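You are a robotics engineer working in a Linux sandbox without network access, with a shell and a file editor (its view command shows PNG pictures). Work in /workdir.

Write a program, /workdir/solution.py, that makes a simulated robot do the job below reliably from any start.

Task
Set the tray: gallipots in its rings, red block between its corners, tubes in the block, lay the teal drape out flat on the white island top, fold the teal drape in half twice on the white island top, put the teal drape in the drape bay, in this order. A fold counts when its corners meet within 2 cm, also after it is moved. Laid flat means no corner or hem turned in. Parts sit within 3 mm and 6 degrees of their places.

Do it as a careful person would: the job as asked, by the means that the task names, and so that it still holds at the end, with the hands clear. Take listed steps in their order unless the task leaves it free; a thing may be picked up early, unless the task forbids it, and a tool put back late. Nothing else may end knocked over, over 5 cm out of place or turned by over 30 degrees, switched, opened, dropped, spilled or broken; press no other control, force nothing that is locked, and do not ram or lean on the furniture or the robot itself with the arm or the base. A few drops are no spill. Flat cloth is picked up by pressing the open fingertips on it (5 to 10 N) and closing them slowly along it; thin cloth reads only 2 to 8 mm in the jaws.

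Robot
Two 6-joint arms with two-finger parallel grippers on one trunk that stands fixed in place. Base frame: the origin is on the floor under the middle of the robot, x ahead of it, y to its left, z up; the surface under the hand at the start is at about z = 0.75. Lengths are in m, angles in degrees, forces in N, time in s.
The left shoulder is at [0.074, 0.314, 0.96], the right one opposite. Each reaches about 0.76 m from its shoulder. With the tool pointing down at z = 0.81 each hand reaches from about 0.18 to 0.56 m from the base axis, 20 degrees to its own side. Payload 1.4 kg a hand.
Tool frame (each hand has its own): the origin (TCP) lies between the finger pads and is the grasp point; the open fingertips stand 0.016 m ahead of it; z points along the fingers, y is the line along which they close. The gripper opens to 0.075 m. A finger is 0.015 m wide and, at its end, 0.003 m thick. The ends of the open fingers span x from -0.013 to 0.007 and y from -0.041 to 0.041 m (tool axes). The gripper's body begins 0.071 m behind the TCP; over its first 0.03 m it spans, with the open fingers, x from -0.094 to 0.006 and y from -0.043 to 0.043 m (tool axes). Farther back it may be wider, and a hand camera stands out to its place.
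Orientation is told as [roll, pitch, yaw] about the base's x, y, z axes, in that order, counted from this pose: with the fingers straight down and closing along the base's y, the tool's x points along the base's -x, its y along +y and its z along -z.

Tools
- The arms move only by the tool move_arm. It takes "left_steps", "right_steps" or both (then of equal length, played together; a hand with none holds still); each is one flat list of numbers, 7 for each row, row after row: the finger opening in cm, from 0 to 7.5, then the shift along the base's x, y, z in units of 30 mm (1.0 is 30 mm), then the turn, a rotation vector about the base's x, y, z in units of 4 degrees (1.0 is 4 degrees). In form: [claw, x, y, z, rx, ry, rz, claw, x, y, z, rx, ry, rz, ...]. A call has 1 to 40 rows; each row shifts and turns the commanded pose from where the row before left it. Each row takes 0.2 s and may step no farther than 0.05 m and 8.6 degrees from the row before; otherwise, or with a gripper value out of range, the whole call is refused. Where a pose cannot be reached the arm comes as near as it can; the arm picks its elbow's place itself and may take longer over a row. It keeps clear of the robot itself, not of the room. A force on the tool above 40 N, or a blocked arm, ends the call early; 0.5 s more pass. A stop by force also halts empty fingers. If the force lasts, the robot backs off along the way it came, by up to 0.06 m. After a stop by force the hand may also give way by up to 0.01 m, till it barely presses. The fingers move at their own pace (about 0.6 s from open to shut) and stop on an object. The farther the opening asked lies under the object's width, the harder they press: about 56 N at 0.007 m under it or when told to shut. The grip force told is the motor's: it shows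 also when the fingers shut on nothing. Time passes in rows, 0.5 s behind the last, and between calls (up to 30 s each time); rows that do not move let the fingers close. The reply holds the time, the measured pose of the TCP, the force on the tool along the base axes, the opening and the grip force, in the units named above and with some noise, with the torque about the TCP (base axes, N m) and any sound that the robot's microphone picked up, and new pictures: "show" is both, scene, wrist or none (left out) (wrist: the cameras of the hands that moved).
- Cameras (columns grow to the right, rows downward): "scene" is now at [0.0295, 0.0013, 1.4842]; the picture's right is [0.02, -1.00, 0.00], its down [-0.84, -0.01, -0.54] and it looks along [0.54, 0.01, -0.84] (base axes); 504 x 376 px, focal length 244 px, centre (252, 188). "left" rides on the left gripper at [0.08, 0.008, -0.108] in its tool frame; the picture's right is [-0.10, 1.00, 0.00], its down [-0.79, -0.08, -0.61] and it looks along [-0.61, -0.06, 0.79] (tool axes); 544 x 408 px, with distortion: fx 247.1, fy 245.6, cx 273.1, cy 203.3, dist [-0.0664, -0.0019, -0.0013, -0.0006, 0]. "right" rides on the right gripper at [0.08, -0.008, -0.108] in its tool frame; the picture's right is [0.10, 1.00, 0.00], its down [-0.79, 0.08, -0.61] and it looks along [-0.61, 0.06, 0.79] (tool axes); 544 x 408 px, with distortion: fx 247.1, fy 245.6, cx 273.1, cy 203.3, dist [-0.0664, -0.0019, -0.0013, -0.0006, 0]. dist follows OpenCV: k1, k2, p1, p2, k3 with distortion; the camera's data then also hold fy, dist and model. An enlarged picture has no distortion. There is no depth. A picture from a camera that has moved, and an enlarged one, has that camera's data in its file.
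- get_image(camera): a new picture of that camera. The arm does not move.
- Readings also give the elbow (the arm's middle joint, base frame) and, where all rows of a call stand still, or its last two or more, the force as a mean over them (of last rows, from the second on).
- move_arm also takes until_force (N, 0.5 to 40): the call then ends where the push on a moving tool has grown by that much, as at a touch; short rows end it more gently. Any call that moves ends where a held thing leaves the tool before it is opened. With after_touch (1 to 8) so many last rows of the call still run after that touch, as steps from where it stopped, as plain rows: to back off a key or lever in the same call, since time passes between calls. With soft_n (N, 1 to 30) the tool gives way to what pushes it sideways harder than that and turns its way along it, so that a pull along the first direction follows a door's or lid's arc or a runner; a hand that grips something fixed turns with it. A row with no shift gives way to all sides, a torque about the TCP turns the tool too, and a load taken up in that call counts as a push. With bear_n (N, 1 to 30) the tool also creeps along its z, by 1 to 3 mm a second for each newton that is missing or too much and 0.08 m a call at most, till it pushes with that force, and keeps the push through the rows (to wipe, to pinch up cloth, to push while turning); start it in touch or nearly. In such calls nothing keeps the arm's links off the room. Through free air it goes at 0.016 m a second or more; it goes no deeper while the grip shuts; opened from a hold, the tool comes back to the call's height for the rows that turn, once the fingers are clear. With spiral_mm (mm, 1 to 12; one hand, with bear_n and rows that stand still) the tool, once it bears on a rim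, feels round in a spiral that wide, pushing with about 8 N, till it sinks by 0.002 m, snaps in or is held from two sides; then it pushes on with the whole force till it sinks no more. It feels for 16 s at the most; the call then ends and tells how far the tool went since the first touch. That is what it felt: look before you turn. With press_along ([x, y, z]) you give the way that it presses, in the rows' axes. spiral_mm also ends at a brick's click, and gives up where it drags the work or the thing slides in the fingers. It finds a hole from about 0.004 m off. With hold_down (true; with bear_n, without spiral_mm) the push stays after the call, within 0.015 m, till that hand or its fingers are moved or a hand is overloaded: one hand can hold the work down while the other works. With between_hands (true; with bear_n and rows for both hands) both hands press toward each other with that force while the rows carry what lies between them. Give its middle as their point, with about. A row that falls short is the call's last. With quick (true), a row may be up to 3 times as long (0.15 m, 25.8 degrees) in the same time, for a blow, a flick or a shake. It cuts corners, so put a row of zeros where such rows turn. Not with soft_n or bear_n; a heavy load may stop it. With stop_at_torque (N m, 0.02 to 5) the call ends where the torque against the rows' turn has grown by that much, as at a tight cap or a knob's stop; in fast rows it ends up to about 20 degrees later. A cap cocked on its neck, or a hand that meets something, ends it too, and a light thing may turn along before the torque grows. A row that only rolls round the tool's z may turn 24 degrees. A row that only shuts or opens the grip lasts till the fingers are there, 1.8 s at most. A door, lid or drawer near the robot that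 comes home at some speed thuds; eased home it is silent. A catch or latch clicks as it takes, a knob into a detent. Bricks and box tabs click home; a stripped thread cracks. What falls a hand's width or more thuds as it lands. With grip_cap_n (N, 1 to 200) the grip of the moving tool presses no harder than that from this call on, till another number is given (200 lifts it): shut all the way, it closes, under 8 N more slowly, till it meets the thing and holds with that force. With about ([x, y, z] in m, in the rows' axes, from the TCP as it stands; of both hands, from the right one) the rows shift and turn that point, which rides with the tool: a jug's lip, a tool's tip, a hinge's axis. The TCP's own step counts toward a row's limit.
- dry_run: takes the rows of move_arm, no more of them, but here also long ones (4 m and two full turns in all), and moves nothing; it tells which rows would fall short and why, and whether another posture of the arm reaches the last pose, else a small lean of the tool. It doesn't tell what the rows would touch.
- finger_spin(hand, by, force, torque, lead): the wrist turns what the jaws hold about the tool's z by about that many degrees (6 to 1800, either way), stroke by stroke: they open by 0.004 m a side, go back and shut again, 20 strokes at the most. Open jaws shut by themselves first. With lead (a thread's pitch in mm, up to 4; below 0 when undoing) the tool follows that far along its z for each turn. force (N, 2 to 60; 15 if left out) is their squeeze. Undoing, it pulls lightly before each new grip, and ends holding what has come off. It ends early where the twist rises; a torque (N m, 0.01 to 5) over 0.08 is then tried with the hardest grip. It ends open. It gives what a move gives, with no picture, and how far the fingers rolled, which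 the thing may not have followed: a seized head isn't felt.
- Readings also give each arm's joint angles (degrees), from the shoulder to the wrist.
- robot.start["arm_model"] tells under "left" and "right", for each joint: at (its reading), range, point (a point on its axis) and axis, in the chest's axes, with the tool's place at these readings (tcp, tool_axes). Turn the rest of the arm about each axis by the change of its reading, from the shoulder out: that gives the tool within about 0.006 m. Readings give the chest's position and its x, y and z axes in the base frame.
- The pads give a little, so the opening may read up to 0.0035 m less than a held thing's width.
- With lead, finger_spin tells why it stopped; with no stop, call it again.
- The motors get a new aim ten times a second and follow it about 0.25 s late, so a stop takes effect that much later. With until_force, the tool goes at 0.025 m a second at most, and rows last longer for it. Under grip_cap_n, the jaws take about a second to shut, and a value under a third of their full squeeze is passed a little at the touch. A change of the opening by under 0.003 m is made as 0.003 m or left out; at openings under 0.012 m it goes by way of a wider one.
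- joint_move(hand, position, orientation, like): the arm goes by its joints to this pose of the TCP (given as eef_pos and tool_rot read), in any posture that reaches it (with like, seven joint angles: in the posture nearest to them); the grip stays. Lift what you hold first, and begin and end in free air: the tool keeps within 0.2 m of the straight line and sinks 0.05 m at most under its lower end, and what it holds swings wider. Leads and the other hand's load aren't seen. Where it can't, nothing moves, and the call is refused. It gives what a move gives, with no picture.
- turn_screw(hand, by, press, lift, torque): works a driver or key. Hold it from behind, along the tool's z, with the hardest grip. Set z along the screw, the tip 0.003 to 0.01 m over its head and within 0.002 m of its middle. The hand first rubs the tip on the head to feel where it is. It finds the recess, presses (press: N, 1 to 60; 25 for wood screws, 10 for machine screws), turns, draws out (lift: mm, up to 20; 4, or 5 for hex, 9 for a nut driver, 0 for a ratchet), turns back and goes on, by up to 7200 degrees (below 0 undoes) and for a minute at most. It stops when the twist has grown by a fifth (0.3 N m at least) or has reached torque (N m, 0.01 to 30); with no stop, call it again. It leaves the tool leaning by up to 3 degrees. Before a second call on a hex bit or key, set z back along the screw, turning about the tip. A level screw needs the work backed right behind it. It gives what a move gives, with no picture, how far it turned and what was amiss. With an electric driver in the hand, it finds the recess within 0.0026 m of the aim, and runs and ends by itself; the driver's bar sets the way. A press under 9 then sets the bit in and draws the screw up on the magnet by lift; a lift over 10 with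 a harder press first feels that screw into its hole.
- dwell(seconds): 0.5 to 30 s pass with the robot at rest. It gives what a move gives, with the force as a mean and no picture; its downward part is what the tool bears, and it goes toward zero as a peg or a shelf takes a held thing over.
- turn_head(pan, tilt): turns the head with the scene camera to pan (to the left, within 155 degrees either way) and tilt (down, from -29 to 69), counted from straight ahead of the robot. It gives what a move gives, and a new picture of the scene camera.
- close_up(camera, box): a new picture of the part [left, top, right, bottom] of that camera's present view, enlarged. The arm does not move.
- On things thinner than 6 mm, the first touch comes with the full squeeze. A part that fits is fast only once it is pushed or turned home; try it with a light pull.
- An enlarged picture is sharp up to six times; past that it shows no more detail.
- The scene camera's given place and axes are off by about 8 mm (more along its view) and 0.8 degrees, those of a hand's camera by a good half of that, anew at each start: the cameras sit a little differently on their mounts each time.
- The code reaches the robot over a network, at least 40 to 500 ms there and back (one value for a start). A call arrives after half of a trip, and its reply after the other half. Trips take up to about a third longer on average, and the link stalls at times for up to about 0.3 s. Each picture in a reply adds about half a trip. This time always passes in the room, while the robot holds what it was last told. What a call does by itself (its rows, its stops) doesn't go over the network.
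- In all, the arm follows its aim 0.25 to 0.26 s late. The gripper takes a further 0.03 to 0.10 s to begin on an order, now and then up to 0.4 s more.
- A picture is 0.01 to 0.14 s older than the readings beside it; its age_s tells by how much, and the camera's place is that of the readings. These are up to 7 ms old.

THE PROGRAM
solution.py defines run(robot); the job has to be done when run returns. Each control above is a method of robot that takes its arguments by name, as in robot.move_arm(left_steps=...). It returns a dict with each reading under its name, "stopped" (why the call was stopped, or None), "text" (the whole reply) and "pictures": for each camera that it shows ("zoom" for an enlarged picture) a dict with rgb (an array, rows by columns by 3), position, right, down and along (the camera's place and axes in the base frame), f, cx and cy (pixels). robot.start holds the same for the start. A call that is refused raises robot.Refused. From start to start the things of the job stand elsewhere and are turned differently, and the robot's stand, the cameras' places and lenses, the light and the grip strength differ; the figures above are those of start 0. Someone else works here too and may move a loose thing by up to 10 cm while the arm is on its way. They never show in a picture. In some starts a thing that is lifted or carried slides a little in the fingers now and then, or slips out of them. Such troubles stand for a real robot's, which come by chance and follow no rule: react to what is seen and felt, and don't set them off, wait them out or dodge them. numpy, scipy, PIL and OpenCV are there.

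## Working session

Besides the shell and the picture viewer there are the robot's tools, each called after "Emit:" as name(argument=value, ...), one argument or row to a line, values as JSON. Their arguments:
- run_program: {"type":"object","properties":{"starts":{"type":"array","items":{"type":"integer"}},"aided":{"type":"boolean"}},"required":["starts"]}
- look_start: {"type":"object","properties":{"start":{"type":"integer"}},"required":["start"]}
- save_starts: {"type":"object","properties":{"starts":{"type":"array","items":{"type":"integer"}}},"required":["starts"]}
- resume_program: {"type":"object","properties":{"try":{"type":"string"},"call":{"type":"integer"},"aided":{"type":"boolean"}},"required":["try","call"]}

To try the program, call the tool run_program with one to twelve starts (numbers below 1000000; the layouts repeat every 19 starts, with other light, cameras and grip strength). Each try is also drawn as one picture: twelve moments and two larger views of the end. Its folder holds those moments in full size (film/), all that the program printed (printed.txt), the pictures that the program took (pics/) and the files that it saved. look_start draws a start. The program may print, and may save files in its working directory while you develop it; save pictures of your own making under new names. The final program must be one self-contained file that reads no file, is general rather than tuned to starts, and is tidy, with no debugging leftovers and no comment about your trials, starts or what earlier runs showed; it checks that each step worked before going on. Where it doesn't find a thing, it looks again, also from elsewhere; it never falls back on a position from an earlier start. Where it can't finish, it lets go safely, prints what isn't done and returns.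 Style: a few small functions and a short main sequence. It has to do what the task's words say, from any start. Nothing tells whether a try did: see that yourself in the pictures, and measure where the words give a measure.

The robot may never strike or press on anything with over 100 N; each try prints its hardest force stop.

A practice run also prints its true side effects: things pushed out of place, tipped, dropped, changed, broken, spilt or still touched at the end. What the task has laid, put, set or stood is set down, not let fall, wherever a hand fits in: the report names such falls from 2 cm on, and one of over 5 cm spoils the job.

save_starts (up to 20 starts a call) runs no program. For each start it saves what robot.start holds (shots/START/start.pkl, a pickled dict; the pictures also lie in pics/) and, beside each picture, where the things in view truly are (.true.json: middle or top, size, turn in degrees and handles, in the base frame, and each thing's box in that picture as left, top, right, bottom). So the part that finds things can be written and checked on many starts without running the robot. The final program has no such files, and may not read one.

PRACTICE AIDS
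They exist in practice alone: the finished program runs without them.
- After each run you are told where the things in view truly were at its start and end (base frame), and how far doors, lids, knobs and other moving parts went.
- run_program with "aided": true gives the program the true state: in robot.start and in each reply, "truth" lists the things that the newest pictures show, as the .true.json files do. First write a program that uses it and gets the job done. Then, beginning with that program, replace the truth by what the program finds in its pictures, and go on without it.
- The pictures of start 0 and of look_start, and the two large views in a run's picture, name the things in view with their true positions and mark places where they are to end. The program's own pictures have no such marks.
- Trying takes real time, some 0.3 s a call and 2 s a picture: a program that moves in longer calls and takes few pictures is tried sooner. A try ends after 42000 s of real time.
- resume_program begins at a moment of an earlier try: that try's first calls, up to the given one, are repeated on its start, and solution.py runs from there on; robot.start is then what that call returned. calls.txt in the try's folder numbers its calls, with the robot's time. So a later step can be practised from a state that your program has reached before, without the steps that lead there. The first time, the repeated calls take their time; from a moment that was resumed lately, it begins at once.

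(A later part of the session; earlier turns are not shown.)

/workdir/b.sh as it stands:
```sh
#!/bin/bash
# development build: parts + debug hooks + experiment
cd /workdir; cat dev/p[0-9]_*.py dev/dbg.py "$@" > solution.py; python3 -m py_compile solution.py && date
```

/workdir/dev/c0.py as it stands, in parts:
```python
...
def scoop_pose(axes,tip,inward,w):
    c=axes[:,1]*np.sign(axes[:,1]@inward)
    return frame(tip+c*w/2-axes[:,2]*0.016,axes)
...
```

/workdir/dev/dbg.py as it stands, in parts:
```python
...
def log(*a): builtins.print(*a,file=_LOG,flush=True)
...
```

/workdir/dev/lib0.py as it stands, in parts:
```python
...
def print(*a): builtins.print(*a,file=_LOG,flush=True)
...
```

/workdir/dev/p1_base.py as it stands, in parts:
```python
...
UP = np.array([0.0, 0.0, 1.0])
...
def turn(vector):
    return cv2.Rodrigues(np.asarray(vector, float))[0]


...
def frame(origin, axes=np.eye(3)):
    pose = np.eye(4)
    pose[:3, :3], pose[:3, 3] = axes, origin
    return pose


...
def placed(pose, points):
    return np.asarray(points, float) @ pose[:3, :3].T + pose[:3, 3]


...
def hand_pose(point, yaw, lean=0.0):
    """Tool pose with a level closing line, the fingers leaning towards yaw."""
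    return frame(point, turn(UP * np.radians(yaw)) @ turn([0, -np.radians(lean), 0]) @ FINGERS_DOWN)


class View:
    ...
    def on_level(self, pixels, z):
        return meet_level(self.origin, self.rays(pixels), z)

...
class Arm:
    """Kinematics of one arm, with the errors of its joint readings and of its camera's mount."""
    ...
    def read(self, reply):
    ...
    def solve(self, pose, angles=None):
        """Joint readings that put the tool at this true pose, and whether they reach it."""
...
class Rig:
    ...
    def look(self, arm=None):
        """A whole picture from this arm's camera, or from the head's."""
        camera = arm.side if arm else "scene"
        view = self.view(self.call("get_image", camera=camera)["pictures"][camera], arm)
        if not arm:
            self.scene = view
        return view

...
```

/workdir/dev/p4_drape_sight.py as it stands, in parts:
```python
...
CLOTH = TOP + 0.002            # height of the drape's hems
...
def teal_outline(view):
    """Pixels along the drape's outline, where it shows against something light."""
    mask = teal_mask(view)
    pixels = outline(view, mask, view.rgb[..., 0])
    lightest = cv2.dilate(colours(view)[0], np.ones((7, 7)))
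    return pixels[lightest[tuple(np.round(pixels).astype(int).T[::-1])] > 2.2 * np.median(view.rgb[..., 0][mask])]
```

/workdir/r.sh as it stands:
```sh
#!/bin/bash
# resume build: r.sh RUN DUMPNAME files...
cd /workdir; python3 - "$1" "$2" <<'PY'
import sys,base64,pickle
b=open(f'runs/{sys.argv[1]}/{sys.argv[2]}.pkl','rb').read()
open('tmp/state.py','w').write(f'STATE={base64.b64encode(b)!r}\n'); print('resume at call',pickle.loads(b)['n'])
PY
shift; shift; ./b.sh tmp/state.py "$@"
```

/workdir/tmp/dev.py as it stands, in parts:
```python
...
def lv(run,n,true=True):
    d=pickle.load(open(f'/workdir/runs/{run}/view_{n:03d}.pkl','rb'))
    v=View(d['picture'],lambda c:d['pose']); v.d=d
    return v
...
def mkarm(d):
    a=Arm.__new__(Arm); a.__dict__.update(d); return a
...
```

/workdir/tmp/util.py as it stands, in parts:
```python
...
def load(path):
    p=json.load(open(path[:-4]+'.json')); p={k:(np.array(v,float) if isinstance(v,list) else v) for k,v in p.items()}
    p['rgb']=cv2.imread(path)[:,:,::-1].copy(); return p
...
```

```bash
cd /workdir && cat dev/c0.py dev/e8.py tmp/dev.py tmp/g.sh tmp/mont.py
```

```text
def reach_pose(arm,point,yaw,lean=0,most=42):
    """Hand pose at the point with the closing line across yaw, leaning as little as the reach allows."""
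    yaw=arm.bearing(point)+wrapped(yaw-arm.bearing(point),180)
    for l in np.arange(lean,most+1,3):
        p=hand_pose(point,yaw,l)
        if arm.reaches(p,shifted(p,UP*0.07),shifted(p,toward(arm.bearing(point))*0.015+UP*0.06)): return p
    log('UNREACHABLE',arm.side,point,yaw); return p
def tip_pose(arm,xy,yaw,lean=0,up=0.0):
    p=reach_pose(arm,level(xy,TOP+0.015+up),yaw,lean)
    return frame(level(xy,TOP+0.001+up)-p[:3,2]*0.016,p[:3,:3])
def pinch(rig,poses,opening=0.05,force=7,steps=5):
    arms=list(poses)
    for a in arms: a.opening=opening
    rig.travel({a:shifted(p,UP*0.07) for a,p in poses.items()})
    for a,(e,n) in edges.items():
        v=rig.look(a); q=v.on_level(teal_outline(v),CLOTH+0.002)-e; t=np.cross(UP,n)
        d=(q@n)[(np.abs(q@t)<0.03)&(np.abs(q@n)<0.04)]; log('NOTE edge',a.side,len(d),np.median(d))
        tip[a]=tip[a]+n*np.median(d); poses[a]=scoop_pose(ax[a],tip[a],n,opening)
    rig.move({a:[shifted(p,UP*0.012)] for a,p in poses.items()},speed=0.1)
    rig.move({a:[shifted(p,UP*0.003)] for a,p in poses.items()},speed=0.03,learn=False)
    rig.move({a:[p] for a,p in poses.items()},speed=0.03,push=-UP*force)
    ops=np.r_[np.linspace(opening,0.012,steps)[1:],0]
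    if rig.play({a:[a.aim]*len(ops) for a in arms},{a:ops for a in arms}): rig.grip(arms,0)
    rig.move({a:[shifted(p,UP*0.02)] for a,p in poses.items()},speed=0.05,learn=False)
    log('PINCH',[a.width for a in arms])
    return [a.width for a in arms]
def rest(rig,arms=None):
    arms=arms or rig.arms
    rig.move({a:[shifted(a.pose,UP*max(0,0.87-a.point[2]))] for a in arms})
    rig.travel({a:rest_pose(a) for a in arms})
def release(rig,arms,opening=0.04,up=0.05):
    rig.grip(arms,opening,2); rig.move({a:[shifted(a.pose,UP*up)] for a in arms},speed=0.08)
def air_pose(arm,point,yaw,least=0):
    b=arm.bearing(point)
    most=40+max(0,point[2]-TOP-0.03)*400
    for l in np.arange(least,100,3):
        p=shifted(hand_pose(point,yaw),0,-toward(b+90)*np.radians(l))
        if arm.reaches(p) and (l>most or l>75 or arm.solve(p)[0][2]>np.radians(48)): return p
    log('UNREACHABLE air',arm.side,point,yaw); return p
def yaw_of(pose): return heading(pose[:3,1])-90
def carry(rig,paths,yaws,speed=0.12,step=0.04):
    """paths: points per arm"""
    last={a:a.point for a in paths}; poses={a:[] for a in paths}
    for i in range(len(next(iter(paths.values())))):
        n=max(1,int(np.ceil(max(np.linalg.norm(paths[a][i]-last[a]) for a in paths)/step)))
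        for a in paths:
            poses[a]+=[air_pose(a,q,yaws[a]) for q in np.linspace(last[a],paths[a][i],n+1)[1:]]; last[a]=paths[a][i]
    return rig.move(poses,speed=speed)
def unpinch(rig,poses,opening=0.055,force=4,steps=5):
    arms=list(poses)
    rig.move({a:[shifted(p,UP*0.004)] for a,p in poses.items()},speed=0.05,learn=False)
    rig.move({a:[p] for a,p in poses.items()},speed=0.03,push=-UP*force)
    rig.grip(arms,opening,steps)
    rig.move({a:[shifted(p,UP*0.05)] for a,p in poses.items()},speed=0.06,learn=False)
def flatten(rig,tray,inn=0.034,side=0.022,opening=0.05):
    L,R=rig.arms
    A,B,C,D=corners()
    v=unit(A-B); u=np.cross(v,UP)
    poses={L:tip_pose(L,A+u*inn-v*side,heading(v)),R:tip_pose(R,B+u*inn+v*side,heading(v))}
    pinch(rig,poses,opening)
    for a in rig.arms: rig.look(a)
    span=np.linalg.norm(A-B)-2*side
    xf=tray[0,3]-0.09+0.02+inn; yl=tray[1,3]-0.13-0.03-side
    yaws={a:yaw_of(p) for a,p in poses.items()}
    carry(rig,{a:[p[:3,3]+u*0.1+UP*0.16,p[:3,3]+u*0.12+UP*0.37] for a,p in poses.items()},yaws)
    yaws={a:y-wrapped(heading(u)) for a,y in yaws.items()}
    ys={L:yl,R:yl-span}
    carry(rig,{a:[np.array([xf+0.35,ys[a],TOP+0.375])] for a in rig.arms},yaws)
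    snap(rig)
    carry(rig,{a:[np.array([xf+0.35,ys[a],TOP+0.35]),np.array([xf+0.23,ys[a],TOP+0.27]),np.array([xf+0.04,ys[a],TOP+0.05]),np.array([xf,ys[a],TOP+0.035])] for a in rig.arms},yaws)
    snap(rig)
    unpinch(rig,{a:tip_pose(a,[xf,ys[a]],yaws[a]) for a in rig.arms})
    rest(rig); snap(rig)
def fold1(rig,tray,side=0.022,opening=0.04):
    L,R=rig.arms
    A,B,C,D=corners()
    ml,mr=(A+D)/2,(B+C)/2; v=unit(level(ml-mr,0)); u=np.cross(v,UP)
    poses={L:tip_pose(L,ml-v*side,heading(v)),R:tip_pose(R,mr+v*side,heading(v))}
    pinch(rig,poses,opening)
    yaws={a:yaw_of(p) for a,p in poses.items()}
    P={a:level(p[:3,3]+p[:3,2]*0.016,TOP) for a,p in poses.items()}
    xf=tray[0,3]-0.09+0.045; Q={a:P[a]+u*(xf-P[L][0]) for a in P}
    carry(rig,{a:[P[a]+UP*0.22,Q[a]+UP*0.22+u*0.22] for a in P},yaws)
    carry(rig,{a:[Q[a]+UP*0.2+u*0.22,Q[a]+UP*0.15+u*0.14,Q[a]+UP*0.04+u*0.025,Q[a]+UP*0.025] for a in P},yaws)
    release(rig,rig.arms); rest(rig); snap(rig)

def begin(robot):
    if robot.start['time']>1:
        rig,st=restore(robot); return rig,st['tray']
    rig=Rig(robot); tray=get_bearings(rig)
    log('tray',tray[:3,3],heading(tray[:3,0]),TRUTH['transfer tray'][0]['centre'],rig.head_errors)
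    rig.look(); dump(rig,'cal',tray=tray); return rig,tray
def fold2(rig,tray,opening=0.05,off=0.0,way=1):
    L,R=rig.arms
    A,B,C,D=corners()
    ml,mr=(A+D)/2,(B+C)/2; v=unit(level(ml-mr,0)); u=np.cross(v,UP)
    P=level((ml+mr)/2-u*(0.1+off),TOP)
    pose=tip_pose(R,P,heading(u))
    pinch(rig,{R:pose},opening); rig.look(R); snap(rig)
    yaws={R:yaw_of(pose)}; w=v*way
    carry(rig,{R:[P+UP*0.21,P+UP*0.21-w*0.1]},yaws)
    rig.look(R); snap(rig)
    carry(rig,{R:[P+UP*0.18-w*0.1,P+UP*0.13-w*0.01,P+UP*0.04+w*0.08,P+UP*0.025+w*0.11]},yaws)
    snap(rig)
    release(rig,[R]); rest(rig,[R]); snap(rig)
def scoop_axes(arm,point,inward,tilt):
    yaw=arm.bearing(point)+wrapped(heading(inward)+90-arm.bearing(point),180)
    for l in np.arange(0,42,3):
        p=shifted(hand_pose(level(point,TOP+0.02),yaw,l),0,np.cross(inward,UP)*np.radians(tilt))
        if arm.reaches(p,shifted(p,UP*0.07),shifted(p,toward(arm.bearing(point))*0.015+UP*0.06)): return p[:3,:3]
    log('UNREACHABLE scoop',arm.side,point); return p[:3,:3]
def scoop_pose(axes,tip,inward,w):
    c=axes[:,1]*np.sign(axes[:,1]@inward)
    return frame(tip+c*w/2-axes[:,2]*0.016,axes)
def scoop(rig,edges,tilt=12,opening=0.05,out=0.012,force=5,steps=5,deep=None):
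    arms=list(edges); ax={a:scoop_axes(a,e,n,tilt) for a,(e,n) in edges.items()}
    tip={a:level(e-n*out,TOP) for a,(e,n) in edges.items()}
    poses={a:scoop_pose(ax[a],tip[a],edges[a][1],opening) for a in arms}
    for a in arms: a.opening=opening
    rig.travel({a:shifted(p,UP*0.07) for a,p in poses.items()})
    for a,(e,n) in edges.items():
        v=rig.look(a); q=v.on_level(teal_outline(v),CLOTH+0.002)-e; t=np.cross(UP,n)
        d=(q@n)[(np.abs(q@t)<0.03)&(np.abs(q@n)<0.04)]; log('NOTE edge',a.side,len(d),np.median(d))
        tip[a]=tip[a]+n*np.median(d); poses[a]=scoop_pose(ax[a],tip[a],n,opening)
    rig.move({a:[shifted(p,UP*0.012)] for a,p in poses.items()},speed=0.1)
    rig.move({a:[shifted(p,UP*0.003)] for a,p in poses.items()},speed=0.03,learn=False)
    rig.move({a:[p] for a,p in poses.items()},speed=0.03,push=-UP*force)
    ops=np.r_[np.linspace(opening,0.012,steps)[1:],0]; deep=opening-out-0.004 if deep is None else deep
    path={a:[scoop_pose(ax[a],tip[a]+edges[a][1]*(deep+out)*(opening-w)/(opening-0.004),edges[a][1],w) for w in np.maximum(ops,0.004)] for a in arms}
    if WATCH:
        aims={a:a.aims(path[a],-UP*force) for a in arms}
        for i in range(len(ops)):
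            rig.play({a:[aims[a][i]] for a in arms},{a:[ops[i]] for a in arms})
            if i in (0,1,2,4): rig.call('close_up',camera=arms[0].side,box=[185,100,365,235])
    elif rig.play({a:a.aims(path[a],-UP*force) for a in arms},{a:ops for a in arms}): rig.grip(arms,0)
    rig.move({a:[shifted(path[a][-1],UP*0.02)] for a in arms},speed=0.05,learn=False)
    log('PINCH scoop',tilt,opening,[a.width for a in arms])
    return {a:path[a][-1] for a in arms}

WATCH=False

def fold2(rig,tray,opening=0.045,out=0.008,force=10):
    L,R=rig.arms
    A,B,C,D=corners()
    ml,mr=(A+D)/2,(B+C)/2; v=unit(level(ml-mr,0)); u=np.cross(v,UP)
    M=level((ml+mr)/2,TOP)
    poses=scoop(rig,{L:(M-u*0.197,u),R:(M,-u)},0,opening,out,force)
    for a in rig.arms: rig.look(a)
    snap(rig)
    yaws={a:yaw_of(p) for a,p in poses.items()}
    P={a:level(p[:3,3]+p[:3,2]*0.016,TOP) for a,p in poses.items()}
    yf=tray[1,3]-0.13-0.05; Q={a:P[a]+v*(yf-P[L][1]) for a in P}
    carry(rig,{a:[P[a]+UP*0.22,Q[a]+UP*0.22-v*0.21] for a in P},yaws)
    rig.look(R); snap(rig)
    carry(rig,{a:[Q[a]+UP*0.2-v*0.21,Q[a]+UP*0.15-v*0.13,Q[a]+UP*0.04-v*0.02,Q[a]+UP*0.025] for a in P},yaws)
    snap(rig)
    release(rig,rig.arms); rest(rig); snap(rig)
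def run(robot):
    rig,tray=begin(robot)
    fold1(rig,tray); dump(rig,'fold1',tray=tray)
    fold2(rig,tray); dump(rig,'fold2',tray=tray)
import sys,glob,pickle,numpy as np,cv2
np.set_printoptions(precision=4,suppress=True,linewidth=200)
src=''.join(open(f).read() for f in sorted(glob.glob('/workdir/dev/p[0-9]_*.py')))
exec(compile(src,'sol','exec'),globals())
def lv(run,n,true=True):
    d=pickle.load(open(f'/workdir/runs/{run}/view_{n:03d}.pkl','rb'))
    v=View(d['picture'],lambda c:d['pose']); v.d=d
    return v
def bgr(v): return np.clip(v.rgb[...,::-1],0,255).astype(np.uint8).copy()
def tile(ims,cols,out='/workdir/tmp/m.png'):
    h=max(i.shape[0] for i in ims); w=max(i.shape[1] for i in ims); rows=-(-len(ims)//cols)
    M=np.zeros((rows*h,cols*w,3),np.uint8)
    for k,im in enumerate(ims):
        if im.ndim==2: im=np.dstack([im]*3)
        r,c=divmod(k,cols); M[r*h:r*h+im.shape[0],c*w:c*w+im.shape[1]]=im
    cv2.imwrite(out,M)
def dots(im,px,col=(0,0,255),sc=1,r=0):
    for p in np.reshape(px,(-1,2)):
        q=(p+0.5)*sc-0.5
        if r: cv2.circle(im,(int(round(q[0])),int(round(q[1]))),r,col,1)
        elif 0<=round(q[1])<im.shape[0] and 0<=round(q[0])<im.shape[1]: im[int(round(q[1])),int(round(q[0]))]=col
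    return im

def mkarm(d):
    a=Arm.__new__(Arm); a.__dict__.update(d); return a
def arm_of(v): return mkarm(v.d['state'][0 if v.d['side']=='left' else 1])
def views(run): return sorted(int(f[-7:-4]) for f in glob.glob(f'/workdir/runs/{run}/view_*.pkl'))
#!/bin/bash
cd /workdir; for r in "$@"; do echo "== $r"; grep -E "^(tray|DRAPE|PINCH|UNREACH|DUMP|NOTE)|reach|stopped|left the" runs/$r/log.txt | sed -E 's/ \| .* (stopped in|left hand out|right hand out)/ \1/' | uniq | cut -c1-220; done
import sys,cv2,numpy as np
# usage: mont.py out cols scale files...
out,cols,sc=sys.argv[1],int(sys.argv[2]),float(sys.argv[3])
ims=[]
for f in sys.argv[4:]:
    im=cv2.imread(f)
    im=cv2.resize(im,None,fx=sc,fy=sc,interpolation=cv2.INTER_AREA if sc<1 else cv2.INTER_CUBIC)
    p=f.split('/')
    lab=p[-1][:-4] if len(p)<3 else p[1].replace('start','s')+' '+p[-1][:-4]
    cv2.putText(im,lab,(3,12),0,0.45,(0,0,255),1)
    ims.append(im)
h=max(i.shape[0] for i in ims); w=max(i.shape[1] for i in ims)
rows=-(-len(ims)//cols)
M=np.zeros((rows*h,cols*w,3),np.uint8)
for k,im in enumerate(ims):
    r,c=divmod(k,cols); M[r*h:r*h+im.shape[0],c*w:c*w+im.shape[1]]=im
cv2.imwrite(out,M)
```

```bash
cd /workdir && python3 - <<'E'
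s=open('dev/c0.py').read()
blk="""    for a,(e,n) in edges.items():
        v=rig.look(a); q=v.on_level(teal_outline(v),CLOTH+0.002)-e; t=np.cross(UP,n)
        d=(q@n)[(np.abs(q@t)<0.03)&(np.abs(q@n)<0.04)]; log('NOTE edge',a.side,len(d),np.median(d))
        tip[a]=tip[a]+n*np.median(d); poses[a]=scoop_pose(ax[a],tip[a],n,opening)
"""
s=s.replace(blk,'',1)
open('dev/c0.py','w').write(s)
E
./r.sh 012_start14 flat dev/c0.py dev/e8.py
```

```text
resume at call 47
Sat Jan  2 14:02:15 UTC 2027
```

Emit:
resume_program(
  try="012_start14",
  call=47,
  aided=true,
)

```text
start 14: the program crashed; ended at 154 s after 18 calls; force stops 0; side effects: none; picture: runs/018_start14/film.png
truly, at the start (base frame, m): steel gallipot middle [0.297, 0.261, 0.765], turned -72.0 degrees; steel gallipot middle [0.381, 0.255, 0.765], turned 105.0 degrees; red tube block middle [0.491, 0.275, 0.764], turned -83.0 degrees; flushing tube middle [0.564, 0.294, 0.794], turned -93.0 degrees; flushing tube middle [0.608, 0.292, 0.794], turned -93.0 degrees; teal drape middle [0.379, -0.332, 0.756], its own corners [[0.26, -0.202, 0.751], [0.279, -0.554, 0.751], [0.473, -0.445, 0.751], [0.458, -0.109, 0.751]], 47% lying open; white island top top [0.475, -0.265, 0.75], turned -90.0 degrees; drape bay top [0.486, 0.08, 0.754], turned -90.0 degrees; transfer tray middle [0.428, 0.08, 0.76], turned -90.0 degrees; island labels drawer middle [0.36, 0.015, 0.617], slid to 0.0 (shut 0.0, open 0.361); white tube stand middle [0.586, 0.293, 0.763], turned -93.0 degrees
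truly, at the end (base frame, m): steel gallipot middle [0.297, 0.261, 0.765], turned -72.0 degrees; steel gallipot middle [0.381, 0.255, 0.765], turned 105.0 degrees; red tube block middle [0.491, 0.275, 0.764], turned -83.0 degrees; flushing tube middle [0.564, 0.294, 0.794], turned -93.0 degrees; flushing tube middle [0.608, 0.292, 0.794], turned -93.0 degrees; teal drape middle [0.334, -0.243, 0.753], its own corners [[0.431, -0.065, 0.751], [0.425, -0.42, 0.751], [0.428, -0.42, 0.753], [0.43, -0.063, 0.753]], 49% lying open; white island top top [0.475, -0.265, 0.75], turned -90.0 degrees; transfer tray middle [0.428, 0.08, 0.76], turned -90.0 degrees; island labels drawer middle [0.36, 0.015, 0.617], slid to 0.0 (shut 0.0, open 0.361); island denuding drawer middle [0.36, -0.595, 0.617], slid to 0.0 (shut 0.0, open 0.361)
truly, parts that move: island labels drawer slides from 0 (shut) to 361 (open) mm: 0 at the start, 0 to 0 on the way, 0 at the end; island denuding drawer slides from 0 (shut) to 361 (open) mm: 0 at the start, 0 to 0 on the way, 0 at the end; island fourth cable flap turns from 0 (shut) to 95 (open) degrees: -0 at the start, -0 to -0 on the way, -0 at the end; island blocks drawer slides from 0 (shut) to 361 (open) mm: 0 at the start, 0 to 0 on the way, 0 at the end
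  return _methods._mean(a, axis=axis, dtype=dtype,
  ret = ret.dtype.type(ret / rcount)
Traceback (most recent call last):
  File "solution.py", line 840, in run
    fold2(rig,tray); dump(rig,'fold2',tray=tray)
    ~~~~~^^^^^^^^^^
  File "solution.py", line 826, in fold2
    poses=scoop(rig,{L:(M-u*0.197,u),R:(M,-u)},0,opening,out,force)
  File "solution.py", line 804, in scoop
    rig.move({a:[shifted(p,UP*0.012)] for a,p in poses.items()},speed=0.1)
    ~~~~~~~~^^^^^^^^^^^^^^^^^^^^^^^^^^^^^^^^^^^^^^^^^^^^^^^^^^^^^^^^^^^^^^
  File "solution.py", line 326, in move
    count = max(steps_needed(last[arm], paths[arm][index], speed * 0.2, 7.5) for arm in paths)
  File "solution.py", line 326, in <genexpr>
    count = max(steps_needed(last[arm], paths[arm][index], speed * 0.2, 7.5) for arm in paths)
                ~~~~~~~~~~~~^^^^^^^^^^^^^^^^^^^^^^^^^^^^^^^^^^^^^^^^^^^^^^^^
  File "solution.py", line 260, in steps_needed
    return max(1, int(np.ceil(max(np.linalg.norm(step[:3]) / shift, np.degrees(np.linalg.norm(step[3:])) / degrees))))
                  ~~~^^^^^^^^^^^^^^^^^^^^^^^^^^^^^^^^^^^^^^^^^^^^^^^^^^^^^^^^^^^^^^^^^^^^^^^^^^^^^^^^^^^^^^^^^^^^^^^^
ValueError: cannot convert float NaN to integer
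```

```bash
cd /workdir && tmp/g.sh 018_start14; ls runs/018_start14/pics; tail -8 runs/018_start14/log.txt | cut -c1-330; python3 tmp/mont.py tmp/m.png 3 1 $(ls runs/018_start14/pics/*.png | tail -3)
```

```text
== 018_start14
DRAPE [[232, -75, 751], [222, -424, 751], [627, -436, 751], [634, -81, 752]] {'top_z': 0.759, 'lies_open': 0.99}
PINCH [0.0022, 0.0019]
DRAPE [[431, -65, 751], [425, -420, 751], [428, -420, 753], [430, -63, 753]] {'top_z': 0.774, 'lies_open': 0.49}
DUMP fold1 at call 62
DRAPE [[431, -65, 751], [425, -420, 751], [428, -420, 753], [430, -63, 753]] {'top_z': 0.774, 'lies_open': 0.49}
NOTE edge left 0 nan
NOTE edge right 0 nan
065_zoom.json
065_zoom.png
066_scene.json
066_scene.png
083_scene.json
083_scene.png
084_zoom.json
084_zoom.png
087_left.json
087_left.png
088_right.json
088_right.png
#62 close_up t=None {'camera': 'scene', 'box': [244, 153, 382, 256]}
DUMP fold1 at call 62
DRAPE [[431, -65, 751], [425, -420, 751], [428, -420, 753], [430, -63, 753]] {'top_z': 0.774, 'lies_open': 0.49}
#63 move_arm t=152.5 | l n=33 at [ 0.3081 -0.1474  0.8298] err [65.1 83.3 -8. ][-7.5 -0.5  0.  12.5  8.8  6.4] F[ 3.4 29.9  3.4] w=0.0464 g=6.1 | r n=33 at [ 0.3958 -0.3053  0.8395] err [-18.8 -63.7   2.7][-4.4  0.3  2.1  4.6 10.7 -4.7] F[ -4.1 -22.   -3.9] w=0.0451 g=0.7 
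#64 get_image t=None {'camera': 'left'} taken
NOTE edge left 0 nan
#65 get_image t=None {'camera': 'right'} taken
NOTE edge right 0 nan
```

View /workdir/tmp/m.png

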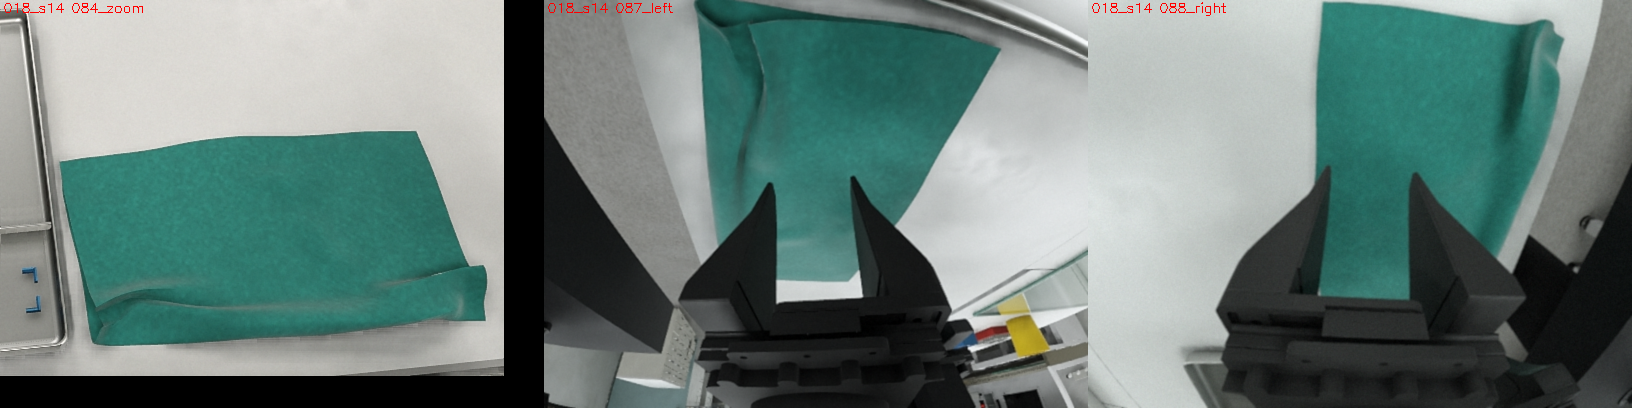

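```bash
cd /workdir
tmp/g.sh 016_start14; ls runs/016_start14/pics | grep png | tr '\n' ' '; python3 tmp/mont.py tmp/m.png 4 0.8 $(ls runs/016_start14/pics/*.png | tail -8)
```

```text
== 016_start14
DRAPE [[502, -70, 751], [496, -425, 751], [502, -429, 752], [503, -75, 753]] {'top_z': 0.778, 'lies_open': 0.51}
PINCH scoop 0 0.05 [0.0026]
DRAPE [[504, -80, 751], [457, -424, 774], [462, -428, 780], [505, -85, 753]] {'top_z': 0.814, 'lies_open': 0.47}
DRAPE [[506, -88, 751], [478, -442, 751], [495, -446, 751], [508, -93, 753]] {'top_z': 0.778, 'lies_open': 0.5}
092_zoom.png 093_scene.png 100_zoom.png 102_zoom.png 104_zoom.png 107_zoom.png 111_zoom.png 112_scene.png 118_scene.png 
```

View /workdir/tmp/m.png

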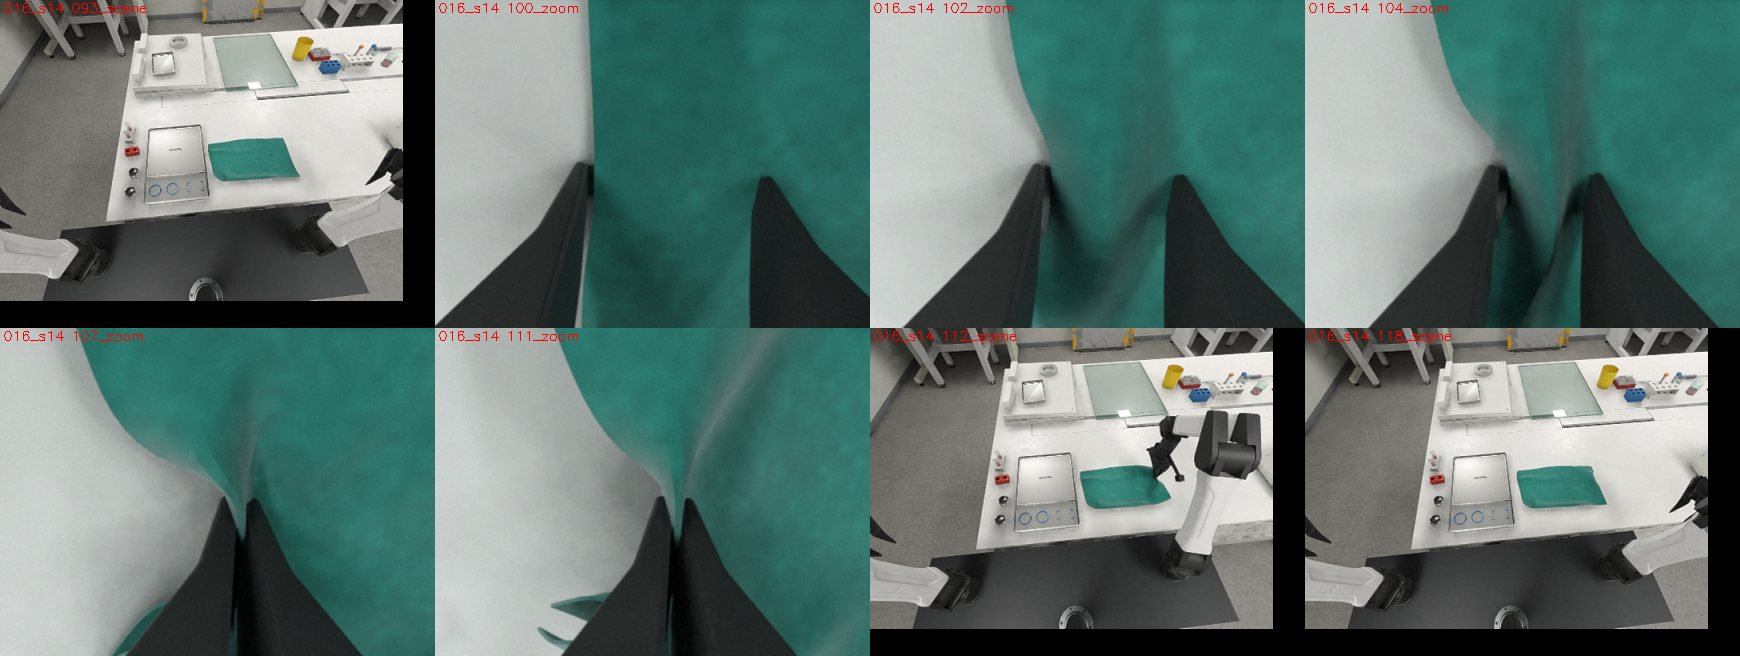

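View /workdir/runs/018_start14/film.png

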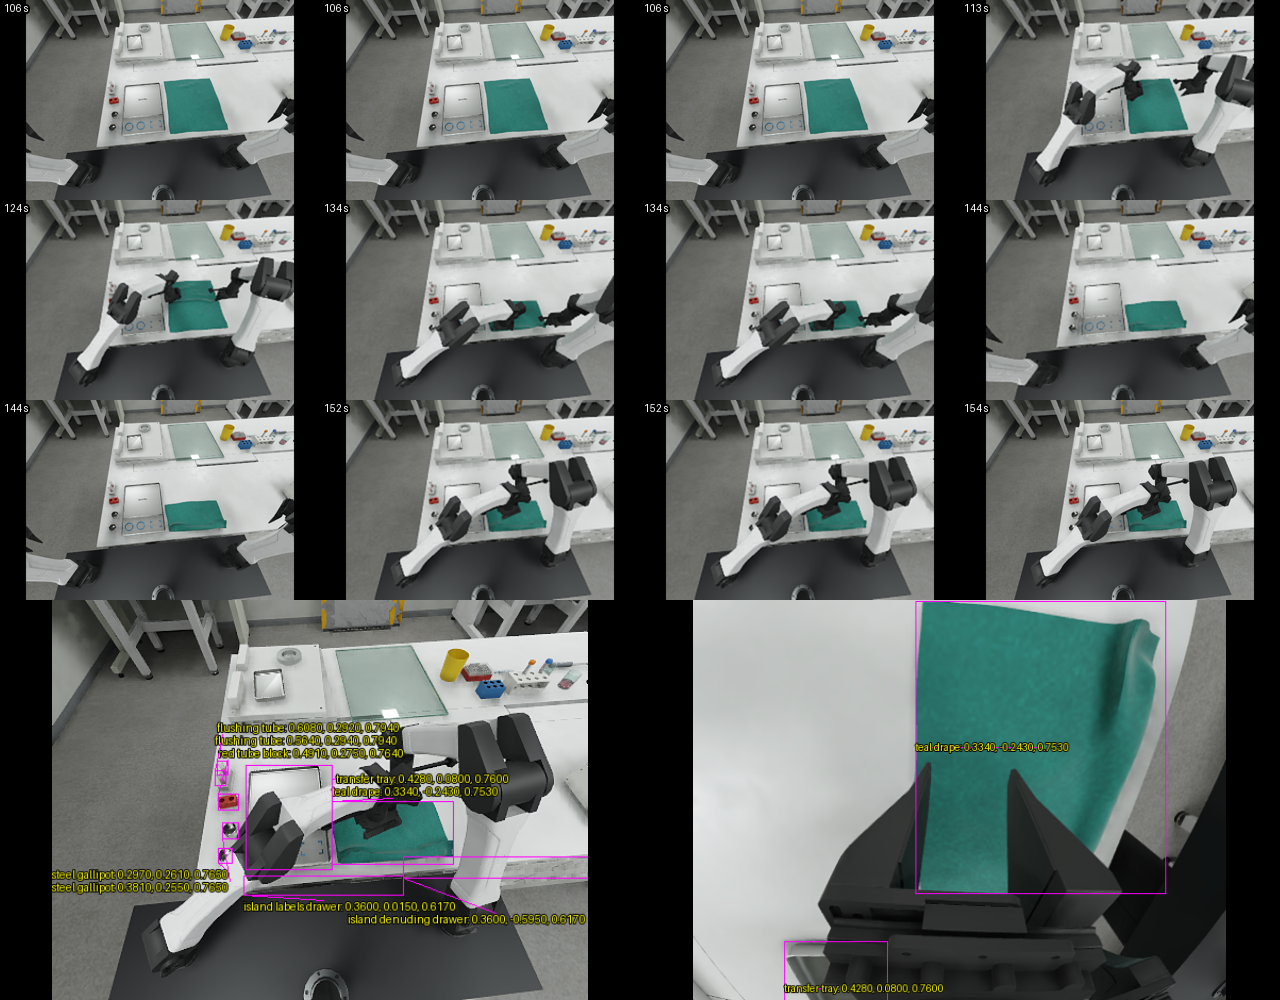

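```bash
cd /workdir && grep -E "^#(7[0-9]|8[0-9]) move" runs/016_start14/log.txt | cut -c1-110 | head -12; python3 - <<'E'
exec(open('tmp/dev.py').read())
st=pickle.load(open('shots/0/start.pkl','rb'))
L,R=Arm('left',st),Arm('right',st)
def joints(a,ang):
    chain,pts=np.eye(4),[]
    for point,axis,angle in zip(a.points,a.axes,ang-a.zero):
        pts.append(placed(chain,point)); spin=turn(axis*angle); chain=chain@frame(point-spin@point,spin)
    return np.array(pts),chain@a.tool
for p in (hand_pose([0.43,-0.3,0.766],0),hand_pose([0.43,-0.3,0.766],90),hand_pose([0.43,-0.3,0.96],0,30)):
    q,ok=R.solve(p); print(ok,np.degrees(q).round()); print(joints(R,q)[0])
v=lv('018_start14',64); 
for d in v.d['state']:
    a=mkarm(d); print(np.degrees(a.angles).round()); P,T=joints(a,a.angles+a.offsets); print(P,T[:3,3],placed(T,[0.08,0,-0.108]),placed(T,[-0.094,0,-0.086]))
E
```

```text
#71 move_arm t=153.6 | r n=10 at [ 0.4127 -0.4078  0.8366] err [ 2.8 -0.8  0.7][-0.1 -0.1 -0.1 -0.5 -0.3 -0.3]
#72 move_arm t=155.0 | r n=3 at [ 0.4101 -0.4073  0.7807] err [ 0.1 -0.3  2.7][-0.1 -0.6  0.3 -0.  -0.1 -0.1] 
#73 move_arm t=156.2 | r n=2 at [ 0.4095 -0.407   0.7699] err [-0.4 -0.   0.9][-0.  -0.2  0.1  0.1  0.  -0.1] 
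#74 move_arm t=157.3 | r n=1 at [ 0.4061 -0.4053  0.7613] err [-3.8  1.7 -4.8][-0.   0.7  0.2  0.1 -0.2  0.1] 
#75 move_arm t=158.8 | r n=1 at [ 0.4061 -0.4017  0.7621] err [ -4.1 -18.   -3.9][-2.8  1.2 -1.   0.6 -0.6 -2.
#77 move_arm t=160.8 | r n=1 at [ 0.4062 -0.3972  0.7624] err [ -3.9 -13.5  -3.7][-2.2  1.1 -0.9  0.7 -0.6 -2.
#79 move_arm t=162.2 | r n=1 at [ 0.4054 -0.3942  0.7627] err [ -4.7 -10.4  -3.3][-1.5  0.7 -0.2  0.3  0.2 -1.
#81 move_arm t=164.2 | r n=1 at [ 0.4057 -0.39    0.7626] err [-4.3 -6.1 -3.4][-0.8  0.5  0.2 -0.1  0.5 -0.6] 
#82 move_arm t=165.7 | r n=1 at [ 0.4057 -0.3874  0.7629] err [-4.3 -3.3 -3.1][-0.2  0.5  0.2  0.1  1.  -0.1] 
#84 move_arm t=167.6 | r n=3 at [ 0.406  -0.3838  0.7849] err [-4.   0.3 -1.1][0.1 0.  0.4 0.2 0.5 0.2] F[ 0.4
#85 move_arm t=168.8 | r n=2 at [ 0.407  -0.3861  0.8047] err [-3.  -2.1 -1.4][-0.2  0.3 -0.   0.4  0.5  0. ] 
#88 move_arm t=171.1 | r n=3 at [ 0.4094 -0.4027  0.774 ] err [-0.6  1.3 -0.1][ 0.2  0.2 -0.3  0.6  0.2  0.2] 
True [-0. 45. 93. 42. 90. -0.]
[[ 0.06   -0.3     0.9193]
 [ 0.0799 -0.3     0.9602]
 [ 0.2653 -0.3     1.1482]
 [ 0.4739 -0.3     1.0064]
 [ 0.5135 -0.3     0.9324]
 [ 0.4739 -0.3     0.8971]]
True [  7.  37. 107.  36.  90. -83.]
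[[ 0.06   -0.3     0.9193]
 [ 0.0798 -0.2976  0.9602]
 [ 0.2392 -0.2787  1.1698]
 [ 0.43   -0.256   1.0064]
 [ 0.4693 -0.2514  0.9324]
 [ 0.43   -0.256   0.8971]]
True [ -0.   4. 108.  39.  90.  -0.]
[[ 0.06   -0.3     0.9193]
 [ 0.0799 -0.3     0.9602]
 [ 0.0978 -0.3     1.2236]
 [ 0.3478 -0.3     1.1902]
 [ 0.4191 -0.3     1.1458]
 [ 0.4025 -0.3     1.0955]]
[ 62.  59.  49.  56.  86. -13.]
[[ 0.0601  0.3     0.9192]
 [ 0.0695  0.2823  0.9601]
 [ 0.176   0.0829  1.0965]
 [ 0.2944 -0.1386  1.0736]
 [ 0.3207 -0.1877  1.0108]
 [ 0.3061 -0.1612  0.9673]] [ 0.308  -0.1474  0.8298] [ 0.277  -0.0495  0.9165] [ 0.3232 -0.2177  0.935 ]
[ 11.  29. 104.  54. 101. -81.]
[[ 0.0601 -0.3     0.9192]
 [ 0.0797 -0.296   0.9601]
 [ 0.2034 -0.2703  1.1919]
 [ 0.4175 -0.2261  1.066 ]
 [ 0.4471 -0.22    0.9878]
 [ 0.4057 -0.2352  0.9581]] [ 0.3958 -0.3053  0.8395] [ 0.4056 -0.3612  0.9613] [ 0.4014 -0.1955  0.904 ]
```

```bash
cd /workdir && python3 - <<'E'
import cv2,glob
fs=sorted(glob.glob('runs/018_start14/film/*')); print(fs)
ims=[cv2.imread(fs[i]) for i in (3,4,11)]
import numpy as np
print(ims[0].shape)
h,w=ims[0].shape[:2]
cv2.imwrite('tmp/m.png',np.hstack([cv2.resize(i[int(h*.2):int(h*.75),int(w*.3):],None,fx=640/(w*.7),fy=640/(w*.7),interpolation=cv2.INTER_CUBIC) for i in ims]))
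E
```

```text
['runs/018_start14/film/00_106s.png', 'runs/018_start14/film/01_106s.png', 'runs/018_start14/film/02_106s.png', 'runs/018_start14/film/03_113s.png', 'runs/018_start14/film/04_124s.png', 'runs/018_start14/film/05_134s.png', 'runs/018_start14/film/06_134s.png', 'runs/018_start14/film/07_144s.png', 'runs/018_start14/film/08_144s.png', 'runs/018_start14/film/09_152s.png', 'runs/018_start14/film/10_152s.png', 'runs/018_start14/film/11_154s.png']
(400, 640, 3)
```

View /workdir/tmp/m.png

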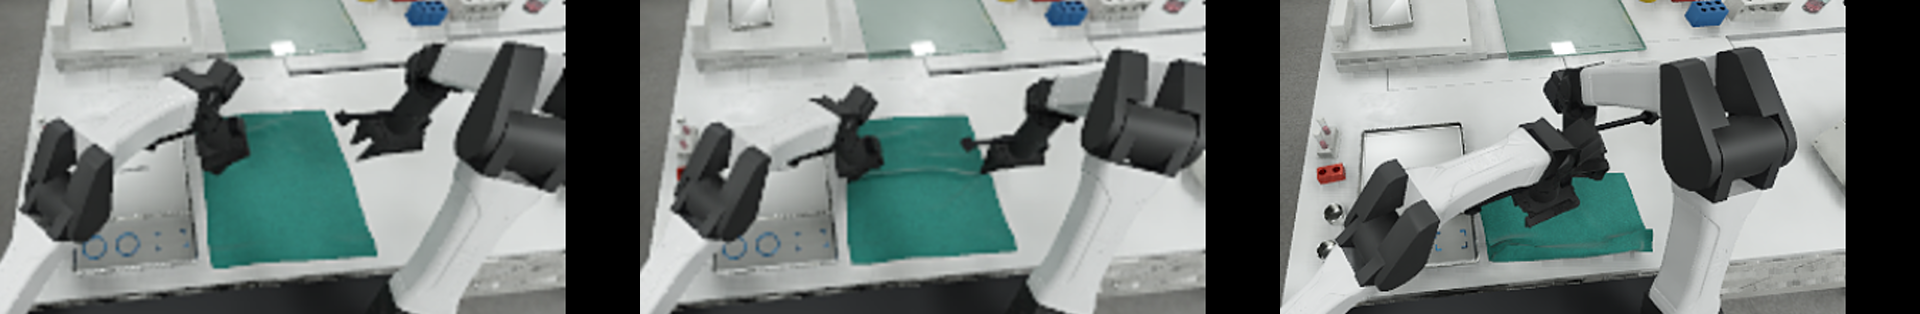

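```bash
cd /workdir && cat > tmp/caps.py <<'E'
def joints(a,ang):
    chain,pts=np.eye(4),[]
    for point,axis,angle in zip(a.points,a.axes,ang-a.zero):
        pts.append(placed(chain,point)); spin=turn(axis*angle); chain=chain@frame(point-spin@point,spin)
    return np.array(pts),chain@a.tool
def balls(a,ang):
    P,T=joints(a,ang); t=lambda *p:placed(T,p)
    caps=[(P[1],P[2],0.06,'up'),(P[2],P[3],0.045,'fore'),(P[3],P[4],0.04,'w1'),(P[4],P[5],0.04,'w2'),(t(-0.044,0,-0.13),t(-0.044,0,-0.1),0.06,'body'),(t(-0.044,0,-0.13),t(0.08,0,-0.108),0.025,'cam'),(t(-0.03,0,-0.06),t(0,0,0),0.035,'fing')]
    return np.vstack([np.c_[np.linspace(p,q,8),np.full(8,r)] for p,q,r,n in caps]),[n for *_,n in caps for _ in range(8)]
def clear(L,qa,R,qb):
    (A,na),(B,nb)=balls(L,qa),balls(R,qb)
    D=np.linalg.norm(A[:,None,:3]-B[None,:,:3],axis=2)-A[:,3:]-B[:,3]
    i,j=np.unravel_index(D.argmin(),D.shape); return round(D.min(),3),na[i],nb[j]
E
python3 - <<'E'
exec(open('tmp/dev.py').read()); exec(open('tmp/caps.py').read())
v=lv('018_start14',64); a,b=[mkarm(d) for d in v.d['state']]
print('collision',clear(a,a.angles+a.offsets,b,b.angles+b.offsets))
st=pickle.load(open('shots/0/start.pkl','rb'))
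L,R=Arm('left',st),Arm('right',st)
def t(name,pl,pr):
    (qa,oa),(qb,ob)=L.solve(pl),R.solve(pr); print(name,oa,ob,np.degrees(qa).round(),np.degrees(qb).round(),clear(L,qa,R,qb))
for ll in (21,35):
  for yr,lr in ((90,0),(90,20),(-90,0),(-90,20)):
    for z in (0.766,0.836):
        t(f'f2 {ll} {yr} {lr} {z}',hand_pose([0.25,-0.245,z],-90,ll),hand_pose([0.42,-0.245,z],yr,lr))
print()
for z,ll,lr in ((0.766,27,15),(0.836,27,15),(0.95,50,35)):
    t(f'f1 {z}',hand_pose([0.26,-0.245,z],-90,ll),hand_pose([0.6,-0.245,z],0,lr))
for z,ll,lr in ((0.766,12,0),(0.836,12,0),(0.96,35,15)):
    t(f'f2x {z}',hand_pose([0.43,-0.09,z],0,ll),hand_pose([0.43,-0.24,z],0,lr))
E
```

```text
collision (np.float64(-0.001), 'body', 'body')
f2 21 90 0 0.766 False True [ 70.  81.  27.  57.  83. -19.] [ 15.  38. 106.  36.  90. -75.] (np.float64(0.033), 'fore', 'up')
f2 21 90 0 0.836 False True [ 70.  78.  27.  73.  83. -19.] [ 15.  29. 102.  49.  90. -75.] (np.float64(0.039), 'fore', 'up')
f2 21 90 20 0.766 False True [ 70.  81.  27.  57.  83. -19.] [  6.  35. 111.  33.  70. -83.] (np.float64(0.044), 'fore', 'up')
f2 21 90 20 0.836 False True [ 70.  78.  27.  73.  83. -19.] [  6.  26. 105.  47.  70. -83.] (np.float64(0.05), 'fore', 'up')
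f2 21 -90 0 0.766 False True [ 70.  81.  27.  57.  83. -19.] [  2.  35. 110.  34.  90.  92.] (np.float64(0.046), 'fore', 'up')
f2 21 -90 0 0.836 False True [ 70.  78.  27.  73.  83. -19.] [  2.  27. 106.  48.  90.  92.] (np.float64(0.052), 'fore', 'up')
f2 21 -90 20 0.766 False True [ 70.  81.  27.  57.  83. -19.] [ 11.  37. 107.  41. 110. 102.] (np.float64(0.037), 'fore', 'up')
f2 21 -90 20 0.836 False True [ 70.  78.  27.  73.  83. -19.] [ 11.  28. 102.  54. 110. 102.] (np.float64(0.042), 'fore', 'up')
f2 35 90 0 0.766 True True [ 69.  61.  67.  20.  78. -18.] [ 15.  38. 106.  36.  90. -75.] (np.float64(0.05), 'body', 'body')
f2 35 90 0 0.836 True True [ 69.  54.  62.  31.  78. -18.] [ 15.  29. 102.  49.  90. -75.] (np.float64(0.038), 'w1', 'fore')
f2 35 90 20 0.766 True True [ 69.  61.  67.  20.  78. -18.] [  6.  35. 111.  33.  70. -83.] (np.float64(0.051), 'body', 'body')
f2 35 90 20 0.836 True True [ 69.  54.  62.  31.  78. -18.] [  6.  26. 105.  47.  70. -83.] (np.float64(0.051), 'body', 'body')
f2 35 -90 0 0.766 True True [ 69.  61.  67.  20.  78. -18.] [  2.  35. 110.  34.  90.  92.] (np.float64(0.062), 'body', 'body')
f2 35 -90 0 0.836 True True [ 69.  54.  62.  31.  78. -18.] [  2.  27. 106.  48.  90.  92.] (np.float64(0.055), 'body', 'up')
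f2 35 -90 20 0.766 True True [ 69.  61.  67.  20.  78. -18.] [ 11.  37. 107.  41. 110. 102.] (np.float64(0.052), 'body', 'body')
f2 35 -90 20 0.836 True True [ 69.  54.  62.  31.  78. -18.] [ 11.  28. 102.  54. 110. 102.] (np.float64(0.048), 'w1', 'fore')

f1 0.766 True True [ 69.  70.  46.  39.  80. -19.] [ 6. 73. 37. 55. 92.  6.] (np.float64(-0.025), 'w1', 'up')
f1 0.836 True False [ 69.  67.  35.  52.  80. -19.] [ 6. 73. 27. 71. 92.  6.] (np.float64(-0.059), 'w1', 'up')
f1 0.95 True True [ 66.  38.  72.  23.  72. -16.] [ 7. 40. 62. 44. 94.  5.] (np.float64(0.0), 'body', 'up')
f2x 0.766 False True [46. 79. 27. 68. 99. 45.] [ 8. 45. 92. 43. 90.  8.] (np.float64(0.03), 'w1', 'body')
f2x 0.836 False True [46. 78. 27. 84. 99. 45.] [ 8. 38. 87. 55. 90.  8.] (np.float64(0.042), 'w1', 'body')
f2x 0.96 True True [ 51.  51.  39.  67. 117.  46.] [ 9. 18. 87. 60. 92.  9.] (np.float64(0.034), 'body', 'body')
```

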